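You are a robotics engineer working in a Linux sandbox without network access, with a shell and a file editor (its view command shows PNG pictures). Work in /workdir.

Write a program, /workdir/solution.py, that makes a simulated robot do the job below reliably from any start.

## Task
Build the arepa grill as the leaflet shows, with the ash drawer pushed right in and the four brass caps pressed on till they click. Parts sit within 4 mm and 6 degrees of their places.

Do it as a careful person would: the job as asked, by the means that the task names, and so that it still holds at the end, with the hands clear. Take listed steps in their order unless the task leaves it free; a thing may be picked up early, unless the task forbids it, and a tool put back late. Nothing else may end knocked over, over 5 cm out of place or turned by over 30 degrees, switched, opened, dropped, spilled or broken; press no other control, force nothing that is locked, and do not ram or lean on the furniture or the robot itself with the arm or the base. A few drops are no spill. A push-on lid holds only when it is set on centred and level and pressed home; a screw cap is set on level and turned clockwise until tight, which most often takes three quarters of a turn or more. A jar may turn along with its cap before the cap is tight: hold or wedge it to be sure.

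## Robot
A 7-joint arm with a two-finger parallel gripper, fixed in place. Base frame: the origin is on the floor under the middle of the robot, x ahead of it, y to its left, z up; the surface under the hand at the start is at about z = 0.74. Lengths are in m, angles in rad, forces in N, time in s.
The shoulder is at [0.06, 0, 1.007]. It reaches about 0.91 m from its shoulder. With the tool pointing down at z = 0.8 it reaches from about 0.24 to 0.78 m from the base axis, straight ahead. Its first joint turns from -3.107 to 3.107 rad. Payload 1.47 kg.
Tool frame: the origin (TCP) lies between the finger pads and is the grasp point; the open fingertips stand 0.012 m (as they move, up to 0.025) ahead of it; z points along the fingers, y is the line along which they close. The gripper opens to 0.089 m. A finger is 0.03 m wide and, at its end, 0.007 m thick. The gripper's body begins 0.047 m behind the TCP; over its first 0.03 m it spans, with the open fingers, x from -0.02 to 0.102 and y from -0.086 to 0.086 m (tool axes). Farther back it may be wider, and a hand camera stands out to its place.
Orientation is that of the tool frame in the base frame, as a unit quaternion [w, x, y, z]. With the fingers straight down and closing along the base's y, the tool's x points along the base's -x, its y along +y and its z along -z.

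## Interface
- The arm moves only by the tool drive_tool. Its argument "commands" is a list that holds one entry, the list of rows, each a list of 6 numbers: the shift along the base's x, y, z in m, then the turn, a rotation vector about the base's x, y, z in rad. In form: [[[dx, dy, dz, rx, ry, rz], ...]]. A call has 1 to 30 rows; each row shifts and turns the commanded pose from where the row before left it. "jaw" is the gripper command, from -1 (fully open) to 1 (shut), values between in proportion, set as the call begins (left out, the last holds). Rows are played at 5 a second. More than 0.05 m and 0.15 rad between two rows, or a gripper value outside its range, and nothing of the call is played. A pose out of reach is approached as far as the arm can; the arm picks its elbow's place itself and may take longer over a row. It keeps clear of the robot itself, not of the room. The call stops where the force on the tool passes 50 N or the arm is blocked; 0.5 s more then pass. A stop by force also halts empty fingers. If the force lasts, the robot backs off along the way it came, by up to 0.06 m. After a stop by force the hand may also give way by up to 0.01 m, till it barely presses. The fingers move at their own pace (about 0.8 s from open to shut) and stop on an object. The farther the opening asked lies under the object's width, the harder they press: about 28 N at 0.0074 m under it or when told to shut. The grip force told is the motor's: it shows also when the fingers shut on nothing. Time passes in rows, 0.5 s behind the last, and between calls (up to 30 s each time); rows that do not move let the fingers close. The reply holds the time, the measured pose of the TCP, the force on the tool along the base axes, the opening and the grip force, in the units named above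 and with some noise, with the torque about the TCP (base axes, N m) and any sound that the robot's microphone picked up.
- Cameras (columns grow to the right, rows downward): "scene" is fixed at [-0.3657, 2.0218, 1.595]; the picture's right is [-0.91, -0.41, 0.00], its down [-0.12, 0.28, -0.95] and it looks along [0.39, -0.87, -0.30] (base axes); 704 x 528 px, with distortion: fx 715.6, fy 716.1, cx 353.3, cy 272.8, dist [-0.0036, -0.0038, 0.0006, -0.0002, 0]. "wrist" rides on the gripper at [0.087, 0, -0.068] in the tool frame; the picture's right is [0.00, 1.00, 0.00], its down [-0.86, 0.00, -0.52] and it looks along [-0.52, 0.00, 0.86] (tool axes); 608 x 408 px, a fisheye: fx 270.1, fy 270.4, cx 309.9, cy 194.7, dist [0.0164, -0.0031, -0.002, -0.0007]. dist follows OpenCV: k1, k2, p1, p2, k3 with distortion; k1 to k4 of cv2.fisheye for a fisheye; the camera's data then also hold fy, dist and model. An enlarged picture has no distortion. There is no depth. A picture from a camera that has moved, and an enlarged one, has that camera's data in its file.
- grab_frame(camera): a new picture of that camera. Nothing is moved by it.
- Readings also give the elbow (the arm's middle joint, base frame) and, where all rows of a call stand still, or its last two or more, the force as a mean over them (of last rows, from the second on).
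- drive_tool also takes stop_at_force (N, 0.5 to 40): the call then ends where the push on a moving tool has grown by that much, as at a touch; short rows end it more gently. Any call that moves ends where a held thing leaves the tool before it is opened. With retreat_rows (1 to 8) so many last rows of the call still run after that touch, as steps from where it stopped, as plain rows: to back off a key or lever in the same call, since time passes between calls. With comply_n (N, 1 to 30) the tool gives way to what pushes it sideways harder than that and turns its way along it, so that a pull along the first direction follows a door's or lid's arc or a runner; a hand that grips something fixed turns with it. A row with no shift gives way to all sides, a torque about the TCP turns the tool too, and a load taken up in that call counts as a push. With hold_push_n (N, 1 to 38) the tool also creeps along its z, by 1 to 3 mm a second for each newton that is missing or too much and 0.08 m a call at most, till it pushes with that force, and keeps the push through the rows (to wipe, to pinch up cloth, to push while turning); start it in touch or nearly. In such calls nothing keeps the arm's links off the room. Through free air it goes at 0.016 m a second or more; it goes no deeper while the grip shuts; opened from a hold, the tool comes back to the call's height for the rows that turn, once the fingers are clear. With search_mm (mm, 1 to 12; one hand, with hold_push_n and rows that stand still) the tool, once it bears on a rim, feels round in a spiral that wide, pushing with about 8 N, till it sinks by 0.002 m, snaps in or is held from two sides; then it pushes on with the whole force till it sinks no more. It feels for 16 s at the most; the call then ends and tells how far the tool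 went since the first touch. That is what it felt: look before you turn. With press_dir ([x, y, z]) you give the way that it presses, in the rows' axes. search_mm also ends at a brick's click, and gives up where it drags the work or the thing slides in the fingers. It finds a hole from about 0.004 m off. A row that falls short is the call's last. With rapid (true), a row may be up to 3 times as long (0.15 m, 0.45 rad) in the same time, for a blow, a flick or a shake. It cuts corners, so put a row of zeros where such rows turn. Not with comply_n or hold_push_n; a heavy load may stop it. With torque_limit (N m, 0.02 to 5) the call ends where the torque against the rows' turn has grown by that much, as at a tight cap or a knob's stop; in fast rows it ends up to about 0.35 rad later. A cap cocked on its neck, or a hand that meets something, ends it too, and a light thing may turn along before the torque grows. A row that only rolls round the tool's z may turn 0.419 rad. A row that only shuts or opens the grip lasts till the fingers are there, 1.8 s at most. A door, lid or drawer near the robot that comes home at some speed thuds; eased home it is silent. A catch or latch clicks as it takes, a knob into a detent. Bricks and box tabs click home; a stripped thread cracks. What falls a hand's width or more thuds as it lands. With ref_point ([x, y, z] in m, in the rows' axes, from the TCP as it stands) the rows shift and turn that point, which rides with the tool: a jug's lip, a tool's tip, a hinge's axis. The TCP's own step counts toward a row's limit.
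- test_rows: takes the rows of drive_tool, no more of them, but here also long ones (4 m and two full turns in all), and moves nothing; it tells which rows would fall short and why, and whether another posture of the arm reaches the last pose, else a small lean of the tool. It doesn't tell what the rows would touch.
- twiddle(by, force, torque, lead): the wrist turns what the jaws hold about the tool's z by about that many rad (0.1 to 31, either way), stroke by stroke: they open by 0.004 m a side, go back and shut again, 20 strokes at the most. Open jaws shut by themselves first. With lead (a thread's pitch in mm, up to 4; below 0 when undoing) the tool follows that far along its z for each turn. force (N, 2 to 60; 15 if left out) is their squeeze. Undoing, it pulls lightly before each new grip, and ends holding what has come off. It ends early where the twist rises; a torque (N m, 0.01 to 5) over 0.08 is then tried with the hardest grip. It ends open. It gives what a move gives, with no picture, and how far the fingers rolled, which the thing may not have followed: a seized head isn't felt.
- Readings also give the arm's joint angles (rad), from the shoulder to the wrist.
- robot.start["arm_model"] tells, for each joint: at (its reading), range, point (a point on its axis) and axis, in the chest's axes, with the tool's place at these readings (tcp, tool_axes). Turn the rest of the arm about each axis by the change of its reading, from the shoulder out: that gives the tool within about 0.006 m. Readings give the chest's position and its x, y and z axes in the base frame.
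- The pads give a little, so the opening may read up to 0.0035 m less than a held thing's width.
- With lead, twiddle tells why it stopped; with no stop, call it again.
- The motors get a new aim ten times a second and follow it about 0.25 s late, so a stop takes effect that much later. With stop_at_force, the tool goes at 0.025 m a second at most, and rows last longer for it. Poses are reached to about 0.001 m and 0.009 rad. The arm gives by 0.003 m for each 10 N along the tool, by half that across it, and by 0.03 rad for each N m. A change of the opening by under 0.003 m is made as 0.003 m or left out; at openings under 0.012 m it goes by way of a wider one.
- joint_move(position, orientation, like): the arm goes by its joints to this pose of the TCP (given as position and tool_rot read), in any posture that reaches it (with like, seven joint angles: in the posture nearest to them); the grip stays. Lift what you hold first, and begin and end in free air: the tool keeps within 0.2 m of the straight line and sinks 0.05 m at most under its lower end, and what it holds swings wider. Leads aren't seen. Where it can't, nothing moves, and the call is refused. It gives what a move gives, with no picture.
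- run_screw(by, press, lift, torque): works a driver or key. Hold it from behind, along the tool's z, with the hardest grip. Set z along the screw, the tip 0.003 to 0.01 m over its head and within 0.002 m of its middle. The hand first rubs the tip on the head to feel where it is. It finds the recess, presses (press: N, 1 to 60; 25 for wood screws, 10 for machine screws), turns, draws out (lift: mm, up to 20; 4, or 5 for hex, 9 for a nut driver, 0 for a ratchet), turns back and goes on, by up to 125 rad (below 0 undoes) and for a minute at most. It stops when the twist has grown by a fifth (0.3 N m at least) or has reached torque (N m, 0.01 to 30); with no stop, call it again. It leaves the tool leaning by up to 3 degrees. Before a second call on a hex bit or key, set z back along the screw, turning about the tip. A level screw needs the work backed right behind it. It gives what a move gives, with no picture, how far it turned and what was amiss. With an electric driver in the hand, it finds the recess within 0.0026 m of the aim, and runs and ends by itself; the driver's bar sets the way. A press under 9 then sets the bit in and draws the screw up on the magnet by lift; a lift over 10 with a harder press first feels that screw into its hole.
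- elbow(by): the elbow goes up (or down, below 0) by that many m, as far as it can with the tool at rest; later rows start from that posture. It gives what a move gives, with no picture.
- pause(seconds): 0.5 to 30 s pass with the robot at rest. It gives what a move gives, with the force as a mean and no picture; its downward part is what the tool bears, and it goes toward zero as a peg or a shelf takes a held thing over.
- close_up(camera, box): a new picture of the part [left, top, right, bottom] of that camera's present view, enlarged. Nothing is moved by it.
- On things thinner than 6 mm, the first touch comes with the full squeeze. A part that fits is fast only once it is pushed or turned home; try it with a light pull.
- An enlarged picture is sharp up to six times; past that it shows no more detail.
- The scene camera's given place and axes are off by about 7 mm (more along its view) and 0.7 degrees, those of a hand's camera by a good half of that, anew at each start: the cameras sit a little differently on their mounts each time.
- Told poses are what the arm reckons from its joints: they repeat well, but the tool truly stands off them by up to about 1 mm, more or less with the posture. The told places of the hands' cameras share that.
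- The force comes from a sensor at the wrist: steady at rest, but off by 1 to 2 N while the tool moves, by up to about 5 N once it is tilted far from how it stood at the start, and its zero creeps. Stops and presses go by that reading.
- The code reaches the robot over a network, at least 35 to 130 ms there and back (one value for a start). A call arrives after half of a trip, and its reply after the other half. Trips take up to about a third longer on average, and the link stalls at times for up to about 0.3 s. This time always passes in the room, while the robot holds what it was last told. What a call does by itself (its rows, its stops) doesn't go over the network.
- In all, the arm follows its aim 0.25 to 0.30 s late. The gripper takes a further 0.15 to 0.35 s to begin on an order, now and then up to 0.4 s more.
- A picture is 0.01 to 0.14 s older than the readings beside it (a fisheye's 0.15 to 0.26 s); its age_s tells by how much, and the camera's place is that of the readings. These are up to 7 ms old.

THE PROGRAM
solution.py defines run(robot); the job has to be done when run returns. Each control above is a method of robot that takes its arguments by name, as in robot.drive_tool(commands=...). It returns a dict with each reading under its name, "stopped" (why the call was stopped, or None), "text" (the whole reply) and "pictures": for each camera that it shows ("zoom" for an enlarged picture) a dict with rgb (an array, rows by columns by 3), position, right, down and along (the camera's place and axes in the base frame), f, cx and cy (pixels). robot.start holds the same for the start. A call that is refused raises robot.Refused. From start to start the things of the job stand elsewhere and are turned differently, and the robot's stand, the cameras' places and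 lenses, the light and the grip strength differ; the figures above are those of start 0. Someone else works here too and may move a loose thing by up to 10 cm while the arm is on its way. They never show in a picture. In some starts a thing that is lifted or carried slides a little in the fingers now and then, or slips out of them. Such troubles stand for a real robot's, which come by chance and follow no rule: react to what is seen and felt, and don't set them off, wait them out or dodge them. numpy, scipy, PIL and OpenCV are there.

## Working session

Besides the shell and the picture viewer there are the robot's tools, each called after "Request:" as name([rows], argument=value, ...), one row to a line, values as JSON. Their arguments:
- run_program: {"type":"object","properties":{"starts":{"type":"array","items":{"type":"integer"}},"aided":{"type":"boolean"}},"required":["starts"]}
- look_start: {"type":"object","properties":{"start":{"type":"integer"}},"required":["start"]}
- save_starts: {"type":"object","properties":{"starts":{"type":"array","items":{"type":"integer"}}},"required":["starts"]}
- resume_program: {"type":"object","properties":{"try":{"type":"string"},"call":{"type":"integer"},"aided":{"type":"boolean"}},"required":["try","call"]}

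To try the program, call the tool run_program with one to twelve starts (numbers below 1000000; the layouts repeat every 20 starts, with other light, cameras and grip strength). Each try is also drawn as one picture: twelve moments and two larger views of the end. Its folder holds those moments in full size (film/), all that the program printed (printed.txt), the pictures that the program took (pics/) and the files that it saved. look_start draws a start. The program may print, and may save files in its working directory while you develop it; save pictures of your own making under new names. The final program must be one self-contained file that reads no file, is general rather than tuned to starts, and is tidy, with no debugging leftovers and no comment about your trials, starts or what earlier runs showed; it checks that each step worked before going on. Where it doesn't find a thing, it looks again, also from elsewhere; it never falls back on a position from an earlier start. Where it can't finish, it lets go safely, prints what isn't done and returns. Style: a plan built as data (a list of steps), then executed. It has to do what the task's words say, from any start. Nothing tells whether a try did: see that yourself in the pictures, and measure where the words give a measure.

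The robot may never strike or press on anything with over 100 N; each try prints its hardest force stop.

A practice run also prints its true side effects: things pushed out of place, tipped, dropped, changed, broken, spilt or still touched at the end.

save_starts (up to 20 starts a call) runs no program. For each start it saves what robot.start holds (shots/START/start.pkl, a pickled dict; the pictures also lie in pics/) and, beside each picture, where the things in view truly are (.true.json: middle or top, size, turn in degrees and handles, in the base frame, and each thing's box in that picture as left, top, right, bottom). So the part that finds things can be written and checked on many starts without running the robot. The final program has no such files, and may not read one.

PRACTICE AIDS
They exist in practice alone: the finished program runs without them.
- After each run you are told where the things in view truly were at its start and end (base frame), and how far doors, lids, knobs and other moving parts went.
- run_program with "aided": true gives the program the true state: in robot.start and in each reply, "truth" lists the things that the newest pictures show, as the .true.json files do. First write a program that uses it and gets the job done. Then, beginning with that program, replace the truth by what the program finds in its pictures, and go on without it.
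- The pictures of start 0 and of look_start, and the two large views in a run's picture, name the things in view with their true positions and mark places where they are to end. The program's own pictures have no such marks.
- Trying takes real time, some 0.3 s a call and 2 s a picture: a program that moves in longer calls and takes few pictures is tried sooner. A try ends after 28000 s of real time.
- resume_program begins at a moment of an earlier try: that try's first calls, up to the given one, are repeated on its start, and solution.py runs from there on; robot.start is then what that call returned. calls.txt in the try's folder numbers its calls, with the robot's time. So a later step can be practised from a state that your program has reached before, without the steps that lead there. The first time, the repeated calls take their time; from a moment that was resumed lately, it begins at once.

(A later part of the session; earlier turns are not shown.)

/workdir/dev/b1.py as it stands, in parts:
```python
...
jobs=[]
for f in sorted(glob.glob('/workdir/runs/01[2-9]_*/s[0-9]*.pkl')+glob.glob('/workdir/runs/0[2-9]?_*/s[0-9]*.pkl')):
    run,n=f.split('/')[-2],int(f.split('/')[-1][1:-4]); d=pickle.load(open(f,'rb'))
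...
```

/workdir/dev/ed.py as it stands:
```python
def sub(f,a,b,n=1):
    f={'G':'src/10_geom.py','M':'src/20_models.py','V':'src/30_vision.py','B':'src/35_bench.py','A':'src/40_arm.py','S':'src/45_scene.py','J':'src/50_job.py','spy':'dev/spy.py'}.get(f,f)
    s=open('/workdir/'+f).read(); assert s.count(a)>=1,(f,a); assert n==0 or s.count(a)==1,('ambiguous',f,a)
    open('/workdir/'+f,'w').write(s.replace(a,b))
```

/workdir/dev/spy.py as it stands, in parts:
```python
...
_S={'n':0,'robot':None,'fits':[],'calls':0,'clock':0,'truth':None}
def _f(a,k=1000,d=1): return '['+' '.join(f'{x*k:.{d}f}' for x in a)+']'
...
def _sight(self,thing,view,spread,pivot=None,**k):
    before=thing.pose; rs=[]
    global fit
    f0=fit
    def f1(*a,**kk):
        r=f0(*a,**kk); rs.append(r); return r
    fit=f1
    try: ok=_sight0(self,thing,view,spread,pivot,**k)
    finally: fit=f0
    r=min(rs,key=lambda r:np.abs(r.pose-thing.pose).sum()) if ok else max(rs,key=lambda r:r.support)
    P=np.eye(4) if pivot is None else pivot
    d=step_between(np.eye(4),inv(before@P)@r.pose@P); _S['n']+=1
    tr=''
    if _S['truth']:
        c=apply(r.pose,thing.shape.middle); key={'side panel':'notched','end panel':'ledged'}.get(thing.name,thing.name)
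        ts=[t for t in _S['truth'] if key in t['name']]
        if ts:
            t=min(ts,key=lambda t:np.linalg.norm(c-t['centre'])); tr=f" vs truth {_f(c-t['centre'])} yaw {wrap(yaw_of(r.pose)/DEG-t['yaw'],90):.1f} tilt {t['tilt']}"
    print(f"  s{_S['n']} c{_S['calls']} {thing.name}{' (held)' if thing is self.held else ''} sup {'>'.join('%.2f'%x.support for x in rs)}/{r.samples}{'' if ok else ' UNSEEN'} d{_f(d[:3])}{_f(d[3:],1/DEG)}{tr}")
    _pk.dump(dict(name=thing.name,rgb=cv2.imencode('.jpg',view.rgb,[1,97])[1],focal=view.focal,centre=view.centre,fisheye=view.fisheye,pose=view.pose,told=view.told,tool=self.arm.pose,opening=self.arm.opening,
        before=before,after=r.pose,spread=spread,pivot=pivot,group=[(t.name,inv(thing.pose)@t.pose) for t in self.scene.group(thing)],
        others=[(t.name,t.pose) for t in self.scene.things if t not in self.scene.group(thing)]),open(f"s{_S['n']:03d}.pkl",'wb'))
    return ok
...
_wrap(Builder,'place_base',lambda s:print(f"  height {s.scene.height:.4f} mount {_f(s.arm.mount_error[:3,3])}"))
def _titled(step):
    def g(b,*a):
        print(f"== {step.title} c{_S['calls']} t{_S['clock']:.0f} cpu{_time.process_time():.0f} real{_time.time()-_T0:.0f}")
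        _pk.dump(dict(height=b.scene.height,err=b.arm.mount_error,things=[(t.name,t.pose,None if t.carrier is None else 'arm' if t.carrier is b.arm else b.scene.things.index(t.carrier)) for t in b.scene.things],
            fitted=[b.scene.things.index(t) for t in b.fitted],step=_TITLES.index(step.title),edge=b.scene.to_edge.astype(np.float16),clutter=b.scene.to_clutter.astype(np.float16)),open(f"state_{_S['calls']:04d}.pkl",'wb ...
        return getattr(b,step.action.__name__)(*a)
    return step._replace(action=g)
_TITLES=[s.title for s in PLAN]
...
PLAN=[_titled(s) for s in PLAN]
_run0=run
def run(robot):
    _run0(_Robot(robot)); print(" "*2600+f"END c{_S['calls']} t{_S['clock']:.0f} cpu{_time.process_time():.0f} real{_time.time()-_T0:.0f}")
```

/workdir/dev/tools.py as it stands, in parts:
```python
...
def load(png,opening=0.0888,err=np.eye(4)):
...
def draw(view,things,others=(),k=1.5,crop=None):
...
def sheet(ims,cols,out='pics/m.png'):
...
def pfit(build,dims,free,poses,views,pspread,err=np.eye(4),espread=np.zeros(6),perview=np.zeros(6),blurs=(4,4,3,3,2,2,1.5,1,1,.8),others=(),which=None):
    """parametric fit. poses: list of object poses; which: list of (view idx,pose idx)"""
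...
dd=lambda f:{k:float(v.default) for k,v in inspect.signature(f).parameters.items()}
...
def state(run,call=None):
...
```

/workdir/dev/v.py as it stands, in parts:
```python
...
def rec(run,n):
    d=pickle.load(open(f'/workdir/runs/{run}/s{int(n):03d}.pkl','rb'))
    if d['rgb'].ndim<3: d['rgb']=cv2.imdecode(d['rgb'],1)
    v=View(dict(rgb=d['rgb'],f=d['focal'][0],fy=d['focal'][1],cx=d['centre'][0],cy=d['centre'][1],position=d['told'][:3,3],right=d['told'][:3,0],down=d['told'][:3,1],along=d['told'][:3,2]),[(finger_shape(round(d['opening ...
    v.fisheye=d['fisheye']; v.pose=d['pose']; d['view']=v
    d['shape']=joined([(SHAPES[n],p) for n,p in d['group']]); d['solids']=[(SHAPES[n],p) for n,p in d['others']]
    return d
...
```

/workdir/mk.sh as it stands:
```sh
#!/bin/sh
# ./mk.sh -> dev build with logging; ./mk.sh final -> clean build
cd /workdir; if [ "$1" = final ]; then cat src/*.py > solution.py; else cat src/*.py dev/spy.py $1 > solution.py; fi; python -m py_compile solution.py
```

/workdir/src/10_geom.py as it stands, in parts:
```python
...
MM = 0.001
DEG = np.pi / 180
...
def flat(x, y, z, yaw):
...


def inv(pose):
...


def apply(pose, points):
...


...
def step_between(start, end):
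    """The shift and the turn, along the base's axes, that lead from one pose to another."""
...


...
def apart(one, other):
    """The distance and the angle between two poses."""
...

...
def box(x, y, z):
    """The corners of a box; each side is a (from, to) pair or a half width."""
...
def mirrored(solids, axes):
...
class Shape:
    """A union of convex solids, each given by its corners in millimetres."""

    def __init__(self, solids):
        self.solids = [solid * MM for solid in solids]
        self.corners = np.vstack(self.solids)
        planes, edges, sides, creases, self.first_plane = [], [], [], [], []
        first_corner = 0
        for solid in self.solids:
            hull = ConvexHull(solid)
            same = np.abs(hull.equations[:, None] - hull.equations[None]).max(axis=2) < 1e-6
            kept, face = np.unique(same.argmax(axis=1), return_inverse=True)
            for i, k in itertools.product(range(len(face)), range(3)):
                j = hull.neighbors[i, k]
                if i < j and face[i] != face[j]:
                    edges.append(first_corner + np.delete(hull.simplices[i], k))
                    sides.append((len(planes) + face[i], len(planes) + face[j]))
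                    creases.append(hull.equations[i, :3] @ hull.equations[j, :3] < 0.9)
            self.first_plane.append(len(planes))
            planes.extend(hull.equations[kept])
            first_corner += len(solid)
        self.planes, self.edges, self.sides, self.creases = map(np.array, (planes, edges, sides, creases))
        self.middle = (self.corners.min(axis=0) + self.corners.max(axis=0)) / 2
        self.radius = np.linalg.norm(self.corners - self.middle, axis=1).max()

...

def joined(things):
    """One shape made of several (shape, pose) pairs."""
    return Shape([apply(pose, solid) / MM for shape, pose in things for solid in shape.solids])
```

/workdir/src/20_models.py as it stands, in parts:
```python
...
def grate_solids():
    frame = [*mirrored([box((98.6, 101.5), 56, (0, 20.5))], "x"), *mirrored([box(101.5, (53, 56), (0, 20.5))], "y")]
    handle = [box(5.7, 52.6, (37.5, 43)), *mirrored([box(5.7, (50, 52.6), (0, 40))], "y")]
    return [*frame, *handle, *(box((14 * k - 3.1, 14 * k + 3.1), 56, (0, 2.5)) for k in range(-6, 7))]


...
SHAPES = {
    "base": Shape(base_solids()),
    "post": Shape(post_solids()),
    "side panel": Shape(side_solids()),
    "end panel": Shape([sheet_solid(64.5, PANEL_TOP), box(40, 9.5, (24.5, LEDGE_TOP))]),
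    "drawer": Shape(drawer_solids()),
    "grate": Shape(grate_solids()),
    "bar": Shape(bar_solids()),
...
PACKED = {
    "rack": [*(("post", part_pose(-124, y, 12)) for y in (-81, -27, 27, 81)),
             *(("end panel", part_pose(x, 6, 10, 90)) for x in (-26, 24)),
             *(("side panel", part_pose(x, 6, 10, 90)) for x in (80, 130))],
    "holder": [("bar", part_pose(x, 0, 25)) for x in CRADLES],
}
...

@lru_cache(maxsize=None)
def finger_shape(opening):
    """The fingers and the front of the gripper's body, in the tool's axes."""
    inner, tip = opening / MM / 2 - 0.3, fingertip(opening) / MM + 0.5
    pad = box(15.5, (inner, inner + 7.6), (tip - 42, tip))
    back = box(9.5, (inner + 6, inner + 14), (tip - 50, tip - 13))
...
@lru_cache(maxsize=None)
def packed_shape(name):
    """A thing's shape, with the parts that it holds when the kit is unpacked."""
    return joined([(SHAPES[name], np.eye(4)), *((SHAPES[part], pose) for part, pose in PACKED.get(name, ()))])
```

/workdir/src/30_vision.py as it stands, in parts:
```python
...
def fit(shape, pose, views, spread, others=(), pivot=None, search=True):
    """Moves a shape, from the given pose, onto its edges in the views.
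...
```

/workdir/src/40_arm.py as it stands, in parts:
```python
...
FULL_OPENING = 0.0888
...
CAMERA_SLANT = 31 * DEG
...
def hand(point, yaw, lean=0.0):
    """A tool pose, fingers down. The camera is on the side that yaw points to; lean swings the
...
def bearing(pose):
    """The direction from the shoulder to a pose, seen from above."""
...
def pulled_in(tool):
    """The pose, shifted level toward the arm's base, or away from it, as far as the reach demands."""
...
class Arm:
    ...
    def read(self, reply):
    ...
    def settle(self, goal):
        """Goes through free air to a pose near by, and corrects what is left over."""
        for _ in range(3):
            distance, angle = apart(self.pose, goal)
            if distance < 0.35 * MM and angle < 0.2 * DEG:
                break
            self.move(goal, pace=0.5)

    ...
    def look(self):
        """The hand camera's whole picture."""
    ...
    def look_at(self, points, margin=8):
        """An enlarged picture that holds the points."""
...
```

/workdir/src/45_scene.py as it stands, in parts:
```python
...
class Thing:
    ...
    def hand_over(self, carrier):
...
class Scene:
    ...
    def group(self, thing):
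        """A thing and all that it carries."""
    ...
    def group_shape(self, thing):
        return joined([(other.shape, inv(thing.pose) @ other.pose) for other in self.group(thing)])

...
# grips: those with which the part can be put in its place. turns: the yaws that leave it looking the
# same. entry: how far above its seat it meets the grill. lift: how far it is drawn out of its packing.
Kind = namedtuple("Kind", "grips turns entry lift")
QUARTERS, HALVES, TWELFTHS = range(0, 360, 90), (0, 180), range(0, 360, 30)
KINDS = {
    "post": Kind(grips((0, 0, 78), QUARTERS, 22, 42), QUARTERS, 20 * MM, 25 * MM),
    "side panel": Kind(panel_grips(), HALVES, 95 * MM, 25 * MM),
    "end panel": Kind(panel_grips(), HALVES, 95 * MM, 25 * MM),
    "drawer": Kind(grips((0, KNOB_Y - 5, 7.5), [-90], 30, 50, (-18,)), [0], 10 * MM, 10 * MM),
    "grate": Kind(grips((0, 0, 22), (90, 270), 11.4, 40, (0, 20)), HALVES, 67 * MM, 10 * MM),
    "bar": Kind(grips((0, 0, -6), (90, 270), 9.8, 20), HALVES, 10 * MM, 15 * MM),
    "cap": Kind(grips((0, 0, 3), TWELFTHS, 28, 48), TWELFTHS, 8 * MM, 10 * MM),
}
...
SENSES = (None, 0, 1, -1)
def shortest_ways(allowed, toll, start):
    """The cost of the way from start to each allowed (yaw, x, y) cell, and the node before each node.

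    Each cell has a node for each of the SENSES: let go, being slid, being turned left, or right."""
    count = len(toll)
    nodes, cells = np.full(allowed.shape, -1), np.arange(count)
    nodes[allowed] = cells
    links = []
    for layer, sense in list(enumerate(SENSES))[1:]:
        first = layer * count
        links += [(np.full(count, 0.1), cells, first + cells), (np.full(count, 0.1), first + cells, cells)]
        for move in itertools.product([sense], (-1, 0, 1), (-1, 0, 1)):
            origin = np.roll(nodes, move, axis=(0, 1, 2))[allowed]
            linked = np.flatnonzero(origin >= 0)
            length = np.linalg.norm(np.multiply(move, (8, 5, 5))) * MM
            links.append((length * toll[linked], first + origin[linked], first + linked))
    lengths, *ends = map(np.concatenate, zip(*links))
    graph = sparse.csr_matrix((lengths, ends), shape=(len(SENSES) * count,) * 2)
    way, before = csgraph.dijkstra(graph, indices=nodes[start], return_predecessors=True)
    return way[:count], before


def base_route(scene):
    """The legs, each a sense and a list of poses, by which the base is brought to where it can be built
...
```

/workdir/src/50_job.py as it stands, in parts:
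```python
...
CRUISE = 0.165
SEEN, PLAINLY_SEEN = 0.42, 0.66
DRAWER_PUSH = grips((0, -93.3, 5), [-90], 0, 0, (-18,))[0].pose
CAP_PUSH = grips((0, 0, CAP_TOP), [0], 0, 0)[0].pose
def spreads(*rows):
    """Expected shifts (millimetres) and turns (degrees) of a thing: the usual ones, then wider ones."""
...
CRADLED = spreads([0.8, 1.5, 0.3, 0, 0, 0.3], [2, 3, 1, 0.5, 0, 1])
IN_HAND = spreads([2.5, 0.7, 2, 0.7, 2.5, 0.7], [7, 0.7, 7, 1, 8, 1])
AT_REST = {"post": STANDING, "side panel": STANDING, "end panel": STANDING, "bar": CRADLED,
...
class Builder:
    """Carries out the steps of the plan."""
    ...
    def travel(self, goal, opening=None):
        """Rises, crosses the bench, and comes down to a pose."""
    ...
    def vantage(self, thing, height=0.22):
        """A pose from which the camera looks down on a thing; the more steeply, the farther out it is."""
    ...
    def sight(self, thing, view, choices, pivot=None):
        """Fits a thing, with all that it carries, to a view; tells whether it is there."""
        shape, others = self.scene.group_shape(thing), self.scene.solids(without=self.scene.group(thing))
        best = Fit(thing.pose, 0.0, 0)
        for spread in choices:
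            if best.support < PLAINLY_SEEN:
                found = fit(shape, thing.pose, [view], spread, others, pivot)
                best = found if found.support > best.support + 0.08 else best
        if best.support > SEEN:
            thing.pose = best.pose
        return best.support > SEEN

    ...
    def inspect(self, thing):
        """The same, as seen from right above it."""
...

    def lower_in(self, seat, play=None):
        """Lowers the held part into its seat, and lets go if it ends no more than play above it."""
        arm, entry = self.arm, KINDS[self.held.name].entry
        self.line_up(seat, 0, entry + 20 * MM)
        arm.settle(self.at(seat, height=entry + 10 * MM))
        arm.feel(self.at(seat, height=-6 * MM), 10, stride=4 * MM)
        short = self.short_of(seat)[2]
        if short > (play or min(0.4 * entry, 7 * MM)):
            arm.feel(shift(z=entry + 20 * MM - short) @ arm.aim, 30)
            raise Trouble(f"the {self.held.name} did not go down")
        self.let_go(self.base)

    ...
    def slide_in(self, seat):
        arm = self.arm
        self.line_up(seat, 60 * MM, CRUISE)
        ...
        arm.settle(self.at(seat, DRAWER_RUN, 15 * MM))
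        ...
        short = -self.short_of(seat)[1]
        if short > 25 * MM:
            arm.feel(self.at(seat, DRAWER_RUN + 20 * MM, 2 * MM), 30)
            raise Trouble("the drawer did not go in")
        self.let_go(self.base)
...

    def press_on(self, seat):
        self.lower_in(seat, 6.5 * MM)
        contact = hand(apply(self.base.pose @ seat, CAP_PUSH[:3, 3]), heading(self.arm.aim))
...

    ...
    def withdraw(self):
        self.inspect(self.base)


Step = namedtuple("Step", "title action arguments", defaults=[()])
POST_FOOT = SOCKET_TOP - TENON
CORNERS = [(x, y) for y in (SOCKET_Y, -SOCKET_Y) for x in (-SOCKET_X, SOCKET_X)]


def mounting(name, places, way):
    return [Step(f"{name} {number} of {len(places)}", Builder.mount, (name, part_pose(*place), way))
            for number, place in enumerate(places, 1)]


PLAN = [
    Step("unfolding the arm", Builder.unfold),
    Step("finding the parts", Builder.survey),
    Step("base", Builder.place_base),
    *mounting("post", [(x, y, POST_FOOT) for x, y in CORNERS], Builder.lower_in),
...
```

```bash
cd /workdir && grep -n -A12 "== base" runs/013_start28/printed.txt | cut -c1-150 | head -40; python dev/v.py 013_start28 10 16 013_start24 77
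```

```text
10:== base c35 t80 cpu15 real122
11-  height 0.7400 mount [-5.4 2.2 4.7]
12-  s5 c37 base sup 0.72/824 d[-0.0 0.2 0.0][0.0 0.0 -0.0] vs truth [0.6 -0.7 4.0] yaw -0.4 tilt 0
13-  s6 c38 grate sup 0.66/957 d[-14.2 -1.2 0.0][0.0 0.0 0.1] vs truth [-5.8 -3.8 -0.5] yaw 0.3 tilt 0
14-  s7 c39 cap sup 0.97/42 d[-1.9 -0.5 0.0][0.0 0.0 -0.9]
15-  s8 c40 cap sup 0.88/50 d[-2.6 -1.2 0.0][0.0 0.0 0.4]
16-  take grate [569.2 -267.8 740.0] cost 0.0 lean 0 strain 0 stretch 0.500 roll 44
17-  s9 c43 grate sup 0.31>0.29/1430 UNSEEN d[1.3 -3.4 0.4][0.0 0.0 -0.6] vs truth [5.5 52.3 -0.1] yaw -0.3 tilt 0
18-  s10 c46 grate sup 0.38>0.45/1333 UNSEEN d[-27.1 -14.5 0.0][0.0 0.0 -0.1] vs truth [-17.9 32.9 -0.5] yaw 0.2 tilt 0
19-  s11 c49 grate sup 0.64>0.76/1262 d[-7.7 -22.1 0.0][0.0 0.0 -0.3] vs truth [-6.3 -2.9 -0.5] yaw 0.1 tilt 0
20-base: the grate was not where it had been
21:== base c49 t105 cpu23 real170
22-  height 0.7400 mount [-5.4 2.2 4.7]
23-  s12 c51 base sup 0.72/828 d[-0.1 -0.2 0.0][0.0 0.0 0.0] vs truth [0.7 -0.5 4.0] yaw -0.4 tilt 0
24-  s13 c52 grate sup 0.59>0.59/822 d[7.7 -1.1 0.0][0.0 0.0 -0.1] vs truth [1.4 -1.5 -0.5] yaw 0.0 tilt 0
25-  s14 c53 cap sup 0.94/48 d[-0.1 0.2 0.0][0.0 0.0 -0.2]
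26-  s15 c54 cap sup 0.93/43 d[0.1 0.3 0.0][0.0 0.0 0.0]
27-  take grate [567.4 -324.5 740.0] cost 0.0 lean 0 strain 0 stretch 0.527 roll 39
28-  s16 c57 grate sup 0.66/1388 d[-0.6 1.6 0.2][0.0 0.0 0.2] vs truth [0.3 -0.1 -0.3] yaw 0.3 tilt 0
29-    c65 t135 at [610.1 -370.2 787.7] F[-1.2 0.7 -1.8] w11.5 touch  
30-  let go at [-93.5 323.3 0.7] F[-1.2 0.7 -1.8] w11.5
31-  s17 c70 grate sup 0.72/1290 d[-6.6 -0.8 0.0][0.0 0.0 -0.2] vs truth [-6.0 -2.8 -0.5] yaw -0.2 tilt 0
32-  take cap [420.1 -238.3 740.0] cost 0.0 lean 0 strain 0 stretch 0.356 roll -4
33-  s18 c73 cap sup 0.94/150 d[0.5 -0.3 0.5][0.0 0.0 -0.0]
```

View /workdir/pics/m.png

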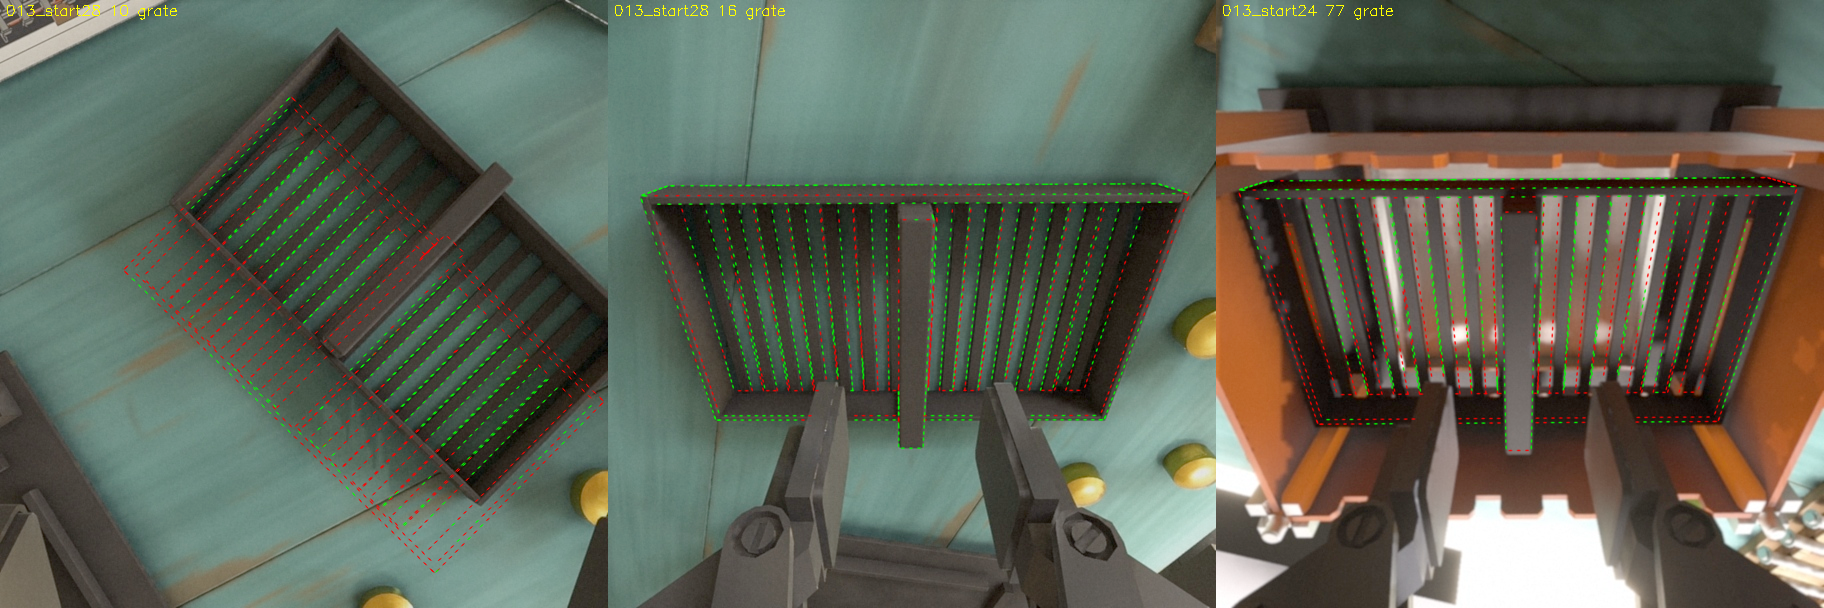

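```bash
cd /workdir && sed -n '/^--352 /,/^--369 /p' runs/013_start24/texts.txt | grep -E '^(--|position|tool_rot)' | paste -s | sed 's/\t--/\n--/g' | cut -c1-150; cat > /tmp/a.py <<'E'
exec(open('/workdir/dev/v.py').read().split("if __name__")[0])
def build(L=101.5,l=98.6,W=56.,w=53.,H=20.5,hw=5.7,hl=52.6,h0=37.5,h1=43.,hi=50.,p=14.,s=3.5,t=2.5):
    frame = [*mirrored([box((l, L), W, (0, H))], "x"), *mirrored([box(L, (w, W), (0, H))], "y")]
    handle = [box(hw, hl, (h0, h1)), *mirrored([box(hw, (hi, hl), (0, 40))], "y")]
    return [*frame, *handle, *(box((p * (k+.5) - s, p * (k+.5) + s), W, (0, t)) for k in range(-7, 7))]
ds=[rec('013_start24',n) for n in (2,64,74)]
poses=[d['after'] for d in ds]
for p in poses: p[2,3]=.7402
views=[d['view'] for d in ds]; err=inv(views[0].told)@views[0].pose
dims,poses,err=pfit(build,dd(build),list(dd(build)),poses,views,[2*MM,2*MM,0.01*MM,0,0,1*DEG],err,which=[(i,i) for i in range(3)])
sheet([draw(views[2],[(Shape(build(**dims)),poses[2])],k=2.2)[300:1050]],1)
E
python /tmp/a.py
```

```text
--352 drive_tool {'jaw': 0.5495495495495495}	position: [0.3664, -0.4173, 0.8418]	tool_rot: [0.001, 0.708, -0.707, -0.001]
--353 close_up {'camera': 'wrist', 'box': [267, 39, 357, 283]}
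--354 drive_tool {}	position: [0.369, -0.4181, 0.8421]	tool_rot: [0.001, 0.708, -0.707, -0.002]
--355 drive_tool {}	position: [0.3693, -0.4177, 0.8421]	tool_rot: [-0.001, 0.71, -0.704, 0.004]
--356 drive_tool {}	position: [0.3694, -0.4185, 0.8422]	tool_rot: [0.001, 0.707, -0.707, -0.002]
--357 drive_tool {'stop_at_force': 8}	position: [0.3697, -0.4181, 0.7847]	tool_rot: [-0.001, 0.708, -0.706, 0.003]
--358 drive_tool {'jaw': 1.0}	position: [0.3744, -0.4177, 0.7861]	tool_rot: [-0.005, 0.708, -0.706, 0.007]
--359 drive_tool {'stop_at_force': 30}	position: [0.3688, -0.4179, 0.7998]	tool_rot: [-0.001, 0.708, -0.707, 0.002]
--360 drive_tool {}	position: [0.5344, 0.0128, 0.9131]	tool_rot: [-0.001, 0.976, 0.217, 0.001]
--361 close_up {'camera': 'wrist', 'box': [189, 0, 449, 370]}
--362 drive_tool {}	position: [0.5334, 0.0127, 0.902]	tool_rot: [0.004, 0.977, 0.212, -0.008]
--363 drive_tool {}	position: [0.5334, 0.0125, 0.9024]	tool_rot: [-0.001, 0.976, 0.216, -0.012]
--364 drive_tool {}	position: [0.5336, 0.0133, 0.9021]	tool_rot: [0.004, 0.976, 0.217, -0.007]
--365 drive_tool {'stop_at_force': 10}	position: [0.5348, 0.0132, 0.8838]	tool_rot: [0.002, 0.976, 0.216, -0.003]
--366 drive_tool {'jaw': 0.5495495495495495}	position: [0.534, 0.0131, 0.8836]	tool_rot: [0.002, 0.976, 0.217, -0.008]
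--367 drive_tool {}	position: [0.5337, 0.0127, 0.9413]	tool_rot: [0.002, 0.976, 0.217, -0.008]
--368 close_up {'camera': 'wrist', 'box': [269, 37, 359, 279]}
--369 drive_tool {'jaw': 0.5495495495495495}
L=101.07(0.04) l=99.57(0.03) W=56.20(0.02) w=53.29(0.02) H=20.91(0.05) hw=5.23(0.02) hl=53.43(0.07) h0=42.95(0.13) h1=43.08(0.28) hi=48.73(0.56) p=14.03(0.00) s=3.76(0.01) t=0.28(0.05) | rms 0.35 w 0.66 n 4057
  pose [ 0.5806 -0.2535  0.7402] [0.   0.   4.17]
  pose [ 0.5813 -0.2543  0.7402] [0.   0.   4.19]
  pose [ 0.5806 -0.2535  0.7402] [0.   0.   4.12]
```

View /workdir/pics/m.png

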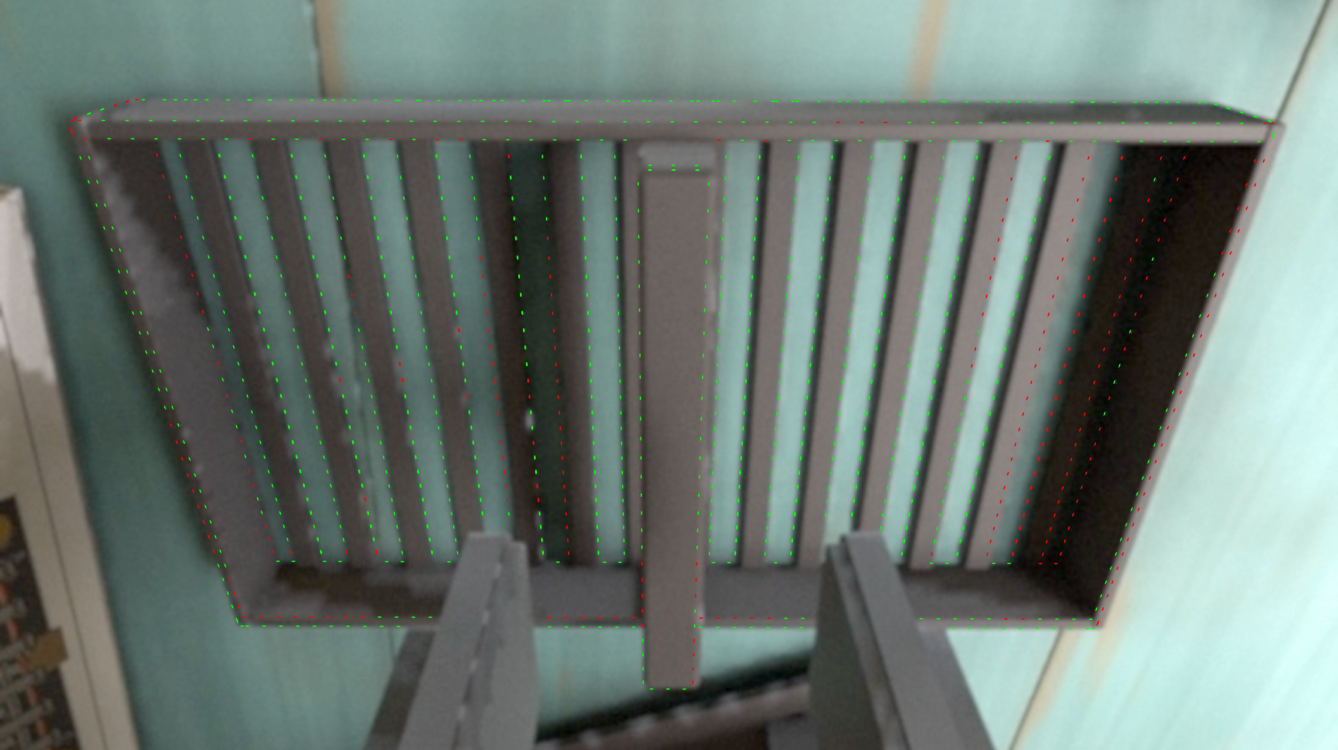

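```bash
cd /workdir && python - <<'E'
exec(open('/workdir/dev/ed.py').read())
sub('G','''    """A union of convex solids, each given by its corners in millimetres."""

    def __init__(self, solids):
        self.solids = [solid * MM for solid in solids]
''','''    """A union of convex solids, each given by its corners in millimetres. The edges of the fillers are
    too regular or too shiny to go by in a picture; they only hide what lies behind them."""

    def __init__(self, solids, fillers=()):
        self.solids, self.traced = [solid * MM for solid in (*solids, *fillers)], len(solids)
''')
sub('G','''        for solid in self.solids:
            hull = ConvexHull(solid)
''','''        for number, solid in enumerate(self.solids):
            hull = ConvexHull(solid)
''')
sub('G','if i < j and face[i] != face[j]:','if i < j and face[i] != face[j] and number < self.traced:')
s=open('src/10_geom.py').read(); open('src/10_geom.py','w').write(s[:s.index('\n\ndef joined')])
sub('M','''@lru_cache(maxsize=None)
def packed_shape(name):
    """A thing's shape, with the parts that it holds when the kit is unpacked."""
    return joined([(SHAPES[name], np.eye(4)), *((SHAPES[part], pose) for part, pose in PACKED.get(name, ()))])
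''','''def loaded_shape(name, load):
    """A thing's shape, with the (name, pose) parts that it carries."""
    solids, fillers = [], []
    for part, pose in [(name, np.eye(4)), *load]:
        traced = 0 if part == "bar" != name else SHAPES[part].traced
        placed = [apply(pose, solid) / MM for solid in SHAPES[part].solids]
        solids, fillers = solids + placed[:traced], fillers + placed[traced:]
    return Shape(solids, fillers)
''')
sub('M','''    frame = [*mirrored([box((98.6, 101.5), 56, (0, 20.5))], "x"), *mirrored([box(101.5, (53, 56), (0, 20.5))], "y")]
    handle = [box(5.7, 52.6, (37.5, 43)), *mirrored([box(5.7, (50, 52.6), (0, 40))], "y")]
    return [*frame, *handle, *(box((14 * k - 3.1, 14 * k + 3.1), 56, (0, 2.5)) for k in range(-6, 7))]
''','''    frame = [*mirrored([box((99, 101.8), 56, (0, 20.5))], "x"), *mirrored([box(101.8, (53, 56), (0, 20.5))], "y")]
    return [*frame, box(5.8, 53, (37.5, 43)), *mirrored([box(5.8, (50, 53), (0, 40))], "y")]
''')
sub('M','''Shape(grate_solids()),''','''Shape(grate_solids(), [box((14 * k - 3.1, 14 * k + 3.1), 56, (0, 2.5)) for k in range(-6, 7)]),''')
sub('S','''        return joined([(other.shape, inv(thing.pose) @ other.pose) for other in self.group(thing)])''',
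'''        return loaded_shape(thing.name, [(other.name, other.local) for other in self.things if other.carrier is thing])''')
sub('J','packed_shape(name)','loaded_shape(name, PACKED.get(name, ()))')
sub('dev/v.py',"joined([(SHAPES[n],p) for n,p in d['group']])","loaded_shape(d['name'],[(n,p) for n,p in d['group'] if n!=d['name']])")
sub('A','''        for _ in range(3):
            distance, angle = apart(self.pose, goal)
            if distance < 0.35 * MM and angle < 0.2 * DEG:''','''        for _ in range(3):
            distance, angle = apart(self.pose, goal)
            if distance < 0.6 * MM and angle < 0.5 * DEG:''')
E
tail -5 src/10_geom.py; export OMP_NUM_THREADS=1 OPENBLAS_NUM_THREADS=1; python dev/b1.py holder,grate,base,bar 12
```

```text
        chosen = np.flatnonzero((facing[:, 0] != facing[:, 1]) | (facing.all(axis=1) & self.creases))
        ends = self.corners[self.edges[chosen]]
        counts = np.round(np.linalg.norm(ends[:, 1] - ends[:, 0], axis=1) / spacing + 0.25).astype(int)
        fractions = [(np.arange(n) + 0.5) / max(n, 1) for n in counts]
        return np.repeat(chosen, counts), np.concatenate(fractions)
bar                n  9 sup 0.74 min 0.59 err med 0.2 >2mm 0 >4mm 0 t 0.10 []
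bar/held           n 15 sup 0.73 min 0.58 err med 4.2 >2mm 12 >4mm 8 t 0.08 [('01324', 79, 0.73, [(5.4, 0.71)]), ('01324', 83, 0.76, [(5.2, 0.69)]), ('01324', 87, 0.63, [(7.0, 0.73), (7.0, 0.77)])]
base               n 33 sup 0.83 min 0.29 err med 0.0 >2mm 0 >4mm 0 t 0.22 []
base/above         n 33 sup 0.76 min 0.26 err med 0.0 >2mm 0 >4mm 0 t 0.30 []
base/seat          n 36 sup 0.77 min 0.61 err med 0.0 >2mm 0 >4mm 0 t 0.26 []
grate              n 12 sup 0.56 min 0.17 err med 0.4 >2mm 4 >4mm 0 t 0.26 [('01324', 77, 0.56, [(3.6, 0.81)])]
grate/above        n 33 sup 0.72 min 0.26 err med 0.0 >2mm 6 >4mm 6 t 0.30 [('0124', 2, 0.57, [(7.2, 0.84), (7.2, 0.83), (7.2, 0.84)]), ('01328', 17, 0.53, [(5.8, 0.81), (5.8, 0.81), (5.9, 0.8)])]
grate/held         n  3 sup 0.74 min 0.74 err med 0.8 >2mm 0 >4mm 0 t 0.19 []
holder/above       n 18 sup 0.77 min 0.42 err med 0.0 >2mm 0 >4mm 0 t 0.26 []
```

```bash
cd /workdir && cat > /tmp/a.py <<'E'
exec(open('/workdir/dev/v.py').read().split("if __name__")[0])
for f in sorted(glob.glob('/workdir/runs/01[2-9]_*/s[0-9]*.pkl')):
    run,n=f.split('/')[-2],int(f.split('/')[-1][1:-4]); d=pickle.load(open(f,'rb'))
    if d['pivot'] is None or d['name']=='base' or (run=='013_start24' and n in (89,95,97,99)): continue
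    d=rec(run,n); line=f"{run} {n} {d['name']:10s}"
    for sp in spreads([1.2,.7,1,.7,.6,.7],[4,.7,4,1,3,1],[9,.7,9,1,9,1]):
        r=fit(d['shape'],d['before'],[d['view']],sp,d['solids'],d['pivot']); s=step_between(np.eye(4),inv(d['before']@d['pivot'])@r.pose@d['pivot'])/np.repeat([MM,DEG],3)
        line+=f" | {r.support:.2f} x{s[0]:5.1f} z{s[2]:5.1f} p{s[4]:5.1f}"
    print(line)
E
python /tmp/a.py
```

```text
012_start13 21 post       | 0.88 x -0.3 z  0.6 p  0.3 | 0.88 x -0.3 z  0.6 p  0.3 | 0.88 x -0.3 z  0.6 p  0.3
012_start13 25 post       | 0.84 x -0.1 z -0.1 p -0.1 | 0.84 x -0.2 z -0.1 p -0.1 | 0.84 x -0.2 z -0.1 p -0.1
012_start13 29 post       | 0.90 x -0.7 z  0.5 p -0.3 | 0.90 x -0.7 z  0.5 p -0.4 | 0.90 x -0.7 z  0.5 p -0.4
012_start13 33 post       | 0.89 x -1.0 z  0.7 p -0.2 | 0.89 x -1.0 z  0.7 p -0.2 | 0.89 x -1.0 z  0.7 p -0.2
012_start13 37 side panel | 0.59 x  1.7 z -0.6 p  0.4 | 0.61 x  4.4 z -4.1 p -0.5 | 0.58 x  4.7 z -3.7 p  3.3
012_start2 81 post       | 0.82 x  0.7 z  0.0 p -0.4 | 0.82 x  0.8 z -0.0 p -0.4 | 0.82 x  0.8 z -0.0 p -0.4
012_start2 85 post       | 0.19 x  0.3 z  0.5 p -0.8 | 0.17 x -3.0 z -2.5 p -0.0 | 0.19 x 11.5 z -4.7 p 10.6
012_start2 86 post       | 0.23 x  2.1 z -0.9 p  0.3 | 0.22 x  3.1 z -3.4 p -2.0 | 0.19 x 10.0 z -9.3 p  3.4
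012_start8 24 post       | 0.88 x  0.2 z -0.3 p -0.4 | 0.88 x  0.3 z -0.3 p -0.4 | 0.88 x  0.3 z -0.3 p -0.4
012_start8 28 post       | 0.81 x  1.1 z  0.8 p -0.1 | 0.81 x  1.3 z  0.7 p -0.2 | 0.82 x  1.3 z  0.7 p -0.2
012_start8 32 post       | 0.89 x -0.7 z  1.2 p -0.2 | 0.89 x -0.7 z  1.2 p -0.2 | 0.89 x -0.7 z  1.2 p -0.2
012_start8 36 post       | 0.91 x  0.5 z  0.8 p -0.5 | 0.91 x  0.6 z  0.7 p -0.6 | 0.91 x  0.6 z  0.7 p -0.6
012_start8 40 side panel | 0.74 x  0.4 z -1.0 p  0.1 | 0.69 x  0.3 z -3.4 p -1.6 | 0.71 x  1.8 z -3.3 p -1.9
012_start8 44 side panel | 0.80 x -0.4 z -0.4 p  0.5 | 0.77 x  1.3 z -1.1 p  1.6 | 0.76 x -0.1 z -0.2 p  1.9
012_start8 48 end panel  | 0.90 x  1.4 z -0.5 p  0.1 | 0.88 x  3.1 z -1.9 p -1.6 | 0.87 x  3.2 z -2.1 p -1.7
012_start8 52 end panel  | 0.88 x  1.4 z -0.7 p  0.0 | 0.87 x  1.7 z -2.0 p -1.3 | 0.88 x  1.7 z -1.9 p -1.3
013_start24 32 post       | 0.79 x  0.2 z  0.0 p -0.1 | 0.79 x  0.2 z -0.0 p -0.1 | 0.79 x  0.2 z -0.0 p -0.1
013_start24 36 post       | 0.84 x  0.4 z -0.3 p -0.1 | 0.84 x  0.4 z -0.3 p -0.1 | 0.84 x  0.4 z -0.3 p -0.1
013_start24 40 post       | 0.82 x -0.8 z  0.1 p -0.2 | 0.81 x -0.8 z  0.1 p -0.2 | 0.81 x -0.8 z  0.1 p -0.2
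013_start24 44 post       | 0.81 x -0.7 z -0.1 p -0.6 | 0.81 x -0.7 z -0.2 p -0.7 | 0.81 x -0.7 z -0.2 p -0.7
013_start24 48 side panel | 0.74 x -0.6 z -0.2 p  0.2 | 0.70 x  0.9 z  0.1 p  1.2 | 0.74 x -0.4 z  2.2 p  3.8
013_start24 52 side panel | 0.76 x -0.8 z -1.0 p  0.5 | 0.77 x  1.0 z -2.1 p  2.0 | 0.76 x  1.1 z -1.7 p  2.8
013_start24 56 end panel  | 0.78 x -0.5 z  0.0 p -0.0 | 0.88 x  0.7 z -2.3 p  3.0 | 0.86 x -0.0 z -1.6 p  2.4
013_start24 60 end panel  | 0.90 x  0.3 z -0.3 p  0.3 | 0.87 x -0.6 z -0.9 p  1.4 | 0.85 x -0.7 z -0.3 p  2.9
013_start24 71 drawer     | 0.56 x  0.1 z -1.0 p -0.0 | 0.56 x  0.1 z -1.1 p -0.0 | 0.55 x  0.1 z -1.1 p -0.0
013_start24 75 grate      | 0.75 x  0.3 z -2.2 p -0.2 | 0.75 x  0.3 z -2.2 p -0.2 | 0.75 x  0.3 z -2.2 p -0.2
013_start24 79 bar        | 0.79 x  0.9 z -1.7 p  0.5 | 0.75 x  0.8 z -2.1 p  0.9 | 0.75 x  0.8 z -2.1 p  0.9
013_start24 83 bar        | 0.72 x  1.0 z  0.5 p  0.1 | 0.71 x  1.0 z  0.7 p -0.0 | 0.74 x  5.9 z -1.1 p -0.4
013_start24 87 bar        | 0.76 x  0.4 z  0.1 p  0.7 | 0.80 x  0.3 z  0.3 p  0.6 | 0.80 x  0.3 z  0.5 p  0.5
013_start24 93 bar        | 0.74 x  0.3 z -0.8 p  0.4 | 0.71 x  0.3 z -1.1 p  0.7 | 0.71 x  0.3 z -1.1 p  0.7
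013_start28 36 post       | 0.85 x  0.6 z -1.2 p  0.2 | 0.85 x  0.7 z -1.3 p  0.1 | 0.85 x  0.7 z -1.3 p  0.1
013_start28 40 post       | 0.86 x -0.2 z  0.2 p -0.4 | 0.86 x -0.1 z  0.1 p -0.5 | 0.86 x -0.1 z  0.1 p -0.5
```

```bash
cd /workdir && python - <<'E'
exec(open('/workdir/dev/ed.py').read())
sub('J','''SEEN, PLAINLY_SEEN = 0.42, 0.66
''','''SEEN, PLAINLY_SEEN = 0.45, 0.72
''')
sub('J','IN_HAND = spreads([2.5, 0.7, 2, 0.7, 2.5, 0.7], [7, 0.7, 7, 1, 8, 1])','IN_HAND = spreads([1.2, 0.7, 1, 0.7, 0.6, 0.7], [4, 0.7, 4, 1, 3, 1], [9, 0.7, 9, 1, 9, 1])')
sub('J','''            if best.support < PLAINLY_SEEN:
                found = fit(shape, thing.pose, [view], spread, others, pivot)
                best = found if found.support > best.support + 0.08 else best
''','''            if best.support < PLAINLY_SEEN or thing is self.held:
                found = fit(shape, thing.pose, [view], spread, others, pivot)
                best = found if found.support > best.support + 0.07 else best
''')
sub('J','''    def lower_in(self, seat, play=None):
        """Lowers the held part into its seat, and lets go if it ends no more than play above it."""
        arm, entry = self.arm, KINDS[self.held.name].entry
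''','''    def lower_in(self, seat):
        """Lowers the held part into its seat, and lets go once it is felt to be there."""
        arm, entry = self.arm, KINDS[self.held.name].entry
''')
sub('J','if short > (play or min(0.4 * entry, 7 * MM)):','if short > KINDS[self.held.name].play:')
sub('J','self.lower_in(seat, 6.5 * MM)','self.lower_in(seat)')
sub('S','''# same. entry: how far above its seat it meets the grill. lift: how far it is drawn out of its packing.
Kind = namedtuple("Kind", "grips turns entry lift")''','''# same. entry: how far above its seat it meets the grill. play: how far above its seat it may be let
# go. lift: how far it is drawn out of its packing.
Kind = namedtuple("Kind", "grips turns entry play lift")''')
sub('S','QUARTERS, 20 * MM, 25 * MM)','QUARTERS, 20 * MM, 9 * MM, 25 * MM)')
sub('S','HALVES, 95 * MM, 25 * MM)','HALVES, 95 * MM, 12 * MM, 25 * MM)',0)
sub('S','[0], 10 * MM, 10 * MM)','[0], 10 * MM, 25 * MM, 10 * MM)')
sub('S','HALVES, 67 * MM, 10 * MM)','HALVES, 67 * MM, 12 * MM, 10 * MM)')
sub('S','HALVES, 10 * MM, 15 * MM)','HALVES, 10 * MM, 5.5 * MM, 15 * MM)')
sub('S','TWELFTHS, 8 * MM, 10 * MM)','TWELFTHS, 8 * MM, 6.5 * MM, 10 * MM)')
sub('J','''        if short > 25 * MM:
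''','''        if short > KINDS["drawer"].play:
''')
sub('spy','''tilt {t['tilt']}"
''','''tilt {t['tilt']}"
            if thing is self.held: tr+=f" slid {_f(self.arm.pose[:3,:3].T@(t['centre']-apply(self.arm.pose@inv(self.held_by.pose),thing.shape.middle)))}"
''')
sub('spy','''real{_time.time()-_T0:.0f}")
''','''real{_time.time()-_T0:.0f} rss{__import__('resource').getrusage(0).ru_maxrss>>10}")
''',0)
E
./mk.sh; /usr/bin/time -v python dev/t3.py 2>&1 | grep -E "Maximum res|Elapsed"; python - <<'E'
exec(open('/workdir/dev/tools.py').read())
import resource; print(resource.getrusage(0).ru_maxrss>>10)
sc=state('013_start24',38); base_route(sc); print(resource.getrusage(0).ru_maxrss>>10)
E
```

```text
98
422
```

```bash
cd /workdir && python - <<'E'
exec(open('/workdir/dev/ed.py').read())
s=open('src/45_scene.py').read()
a=s.index('    nodes, cells = np.full(allowed.shape, -1)'); b=s.index('    way, before = csgraph.dijkstra')
s=s[:a]+'''    nodes, cells = np.full(allowed.shape, -1, np.int32), np.arange(count, dtype=np.int32)
    nodes[allowed] = cells
    ends = np.tile(cells[:, None], (len(SENSES), 1, 10))
    lengths = np.full(ends.shape, 0.1)
    for layer, sense in list(enumerate(SENSES))[1:]:
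        ends[0, :, layer] += layer * count
        for link, move in enumerate(itertools.product([sense], (-1, 0, 1), (-1, 0, 1))):
            end = np.roll(nodes, np.negative(move), axis=(0, 1, 2))[allowed]
            end = np.where(end < 0, cells, end)
            ends[layer, :, link] = layer * count + end
            lengths[layer, :, link] = np.linalg.norm(np.multiply(move, (8, 5, 5))) * MM * toll[end]
    graph = sparse.csr_matrix((lengths.ravel(), ends.ravel(), np.arange(0, ends.size + 1, 10, dtype=np.int32)))
'''+s[b:]
open('src/45_scene.py','w').write(s)
E
python - <<'E'
exec(open('/workdir/dev/tools.py').read())
import resource; print(resource.getrusage(0).ru_maxrss>>10)
sc=state('013_start24',38); base_route(sc); print(resource.getrusage(0).ru_maxrss>>10)
E
python dev/t3.py; ls runs/013_start24/state*; sed -n '330,336p' runs/013_start24/calls.txt
```

```text
98
227
[(1, 24, [60.0, -25.0, 95.0])]
0 25 [0.582 0.017] -66 [] 2.1s
[(-1, 38, [-30.0, 15.0, -165.0])]
2 39 [ 0.577 -0.071] -74 ['cap'] 2.3s
[(1, 26, [60.0, -5.0, 105.0])]
5 27 [ 0.578 -0.077] -76 ['grate', 'cap'] 2.7s
[(1, 16, [-40.0, -10.0, 55.0])]
7 17 [ 0.571 -0.123] -82 ['grate', 'cap'] 2.6s
[(0, 21, [60.0, -35.0, 0.0]), (1, 24, [15.0, -30.0, 95.0])]
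8 46 [ 0.567 -0.122] -80 ['grate', 'cap'] 2.2s
[(1, 30, [-55.0, 5.0, 125.0]), (0, 10, [-25.0, 0.0, 0.0])]
13 41 [ 0.581 -0.029] -68 ['grate', 'cap', 'cap', 'cap'] 2.2s
runs/013_start24/state_0000.pkl
runs/013_start24/state_0002.pkl
runs/013_start24/state_0038.pkl
runs/013_start24/state_0133.pkl
runs/013_start24/state_0151.pkl
runs/013_start24/state_0165.pkl
runs/013_start24/state_0180.pkl
runs/013_start24/state_0197.pkl
runs/013_start24/state_0215.pkl
runs/013_start24/state_0232.pkl
runs/013_start24/state_0249.pkl
runs/013_start24/state_0266.pkl
runs/013_start24/state_0273.pkl
runs/013_start24/state_0315.pkl
runs/013_start24/state_0333.pkl
runs/013_start24/state_0351.pkl
runs/013_start24/state_0368.pkl
runs/013_start24/state_0383.pkl
runs/013_start24/state_0392.pkl
runs/013_start24/state_0407.pkl
runs/013_start24/state_0414.pkl
runs/013_start24/state_0421.pkl
330 631.0 s drive_tool
331 632.5 s drive_tool
332 634.5 s drive_tool
333 634.6 s close_up
334 637.0 s drive_tool
335 642.2 s drive_tool
336 642.3 s close_up
```

```bash
cd /workdir && python - <<'E'
exec(open('/workdir/dev/ed.py').read())
s=open('src/50_job.py').read()
s=s[:s.index('def run(robot):')]+'''def run(robot):
    builder = Builder(robot)
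    for number, step in enumerate(PLAN):
        if not builder.attempt(step):
            print("Not done:", ", ".join(step.title for step in PLAN[number:]))
            return
'''
s=s.replace('''        self.inspect(self.base)


Step''','''        self.inspect(self.base)

    def attempt(self, step):
        """Carries out a step, and tries again after trouble; tells whether it was done."""
        for _ in range(4):
            try:
                if self.held and self.arm.opening < 0.4 * self.held_by.width:
                    self.find_fallen()
                    return False
                step.action(self, *step.arguments)
                return True
            except (Trouble, self.arm.robot.Refused) as trouble:
                print(f"{step.title}: {trouble}")
        return False


Step''')
open('src/50_job.py','w').write(s)
s=open('dev/spy.py').read()
a=s.index("        _pk.dump(dict(height=b.scene"); b=s.index("        return getattr(b,step.action")
s=s[:a]+"        _S['step']=_TITLES.index(step.title); _dump(b)\n"+s[b:]
s=s.replace("def _titled(step):",'''def _dump(b,**more):
    T=b.scene.things
    _pk.dump(dict(height=b.scene.height,err=b.arm.mount_error,things=[(t.name,t.pose,None if t.carrier is None else 'arm' if t.carrier is b.arm else T.index(t.carrier)) for t in T],
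        fitted=[T.index(t) for t in b.fitted],step=_S['step'],edge=b.scene.to_edge.astype(np.float16),clutter=b.scene.to_clutter.astype(np.float16),
        held=b.held and (T.index(b.held),tuple(b.held_by),b.taken_from,b.seat),**more),open(f"state_{_S['calls']:04d}.pkl",'wb'))
def _keep(b,v):
    return dict(rgb=cv2.imencode('.jpg',v.rgb,[1,97])[1],focal=v.focal,centre=v.centre,fisheye=v.fisheye,pose=v.pose,told=v.told,tool=b.arm.pose,opening=b.arm.opening,truth=_S['truth'])
def _fallen(b):
    _dump(b); part=b.held; P=part.pose; call=_S['calls']; print(f"  DROPPED {part.name} c{call} from {_f(P[:3,3])}")
    part.hand_over(None); b.held=None; vs=[]; b.arm.robot.grab_frame(camera='scene')
    for yaw,lean in ((0,None),(70,0),(-70,0)):
        t=b.vantage(part,.26) if lean is None else pulled_in(hand(apply(flat(*P[:2,3],b.scene.height,bearing(P)+yaw*DEG),[-.02,0,.28]),bearing(P)+yaw*DEG))
        b.travel(t,FULL_OPENING); vs.append(_keep(b,b.arm.look())); vs.append(_keep(b,b.arm.look_at(box(120,120,0)*MM+[*P[:2,3],b.scene.height])))
    for y in np.linspace(.44,-.44,5):
        b.travel(hand((.52,y,b.scene.height+.37),0,CAMERA_SLANT),FULL_OPENING); vs.append(_keep(b,b.arm.look()))
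    _pk.dump(dict(views=vs,call=call,name=part.name,pose=P),open('drop.pkl','wb'))
if not hasattr(Builder,'find_fallen'): Builder.find_fallen=_fallen
def _titled(step):''')
open('dev/spy.py','w').write(s)
E
./mk.sh
```

```text
(no output)
```

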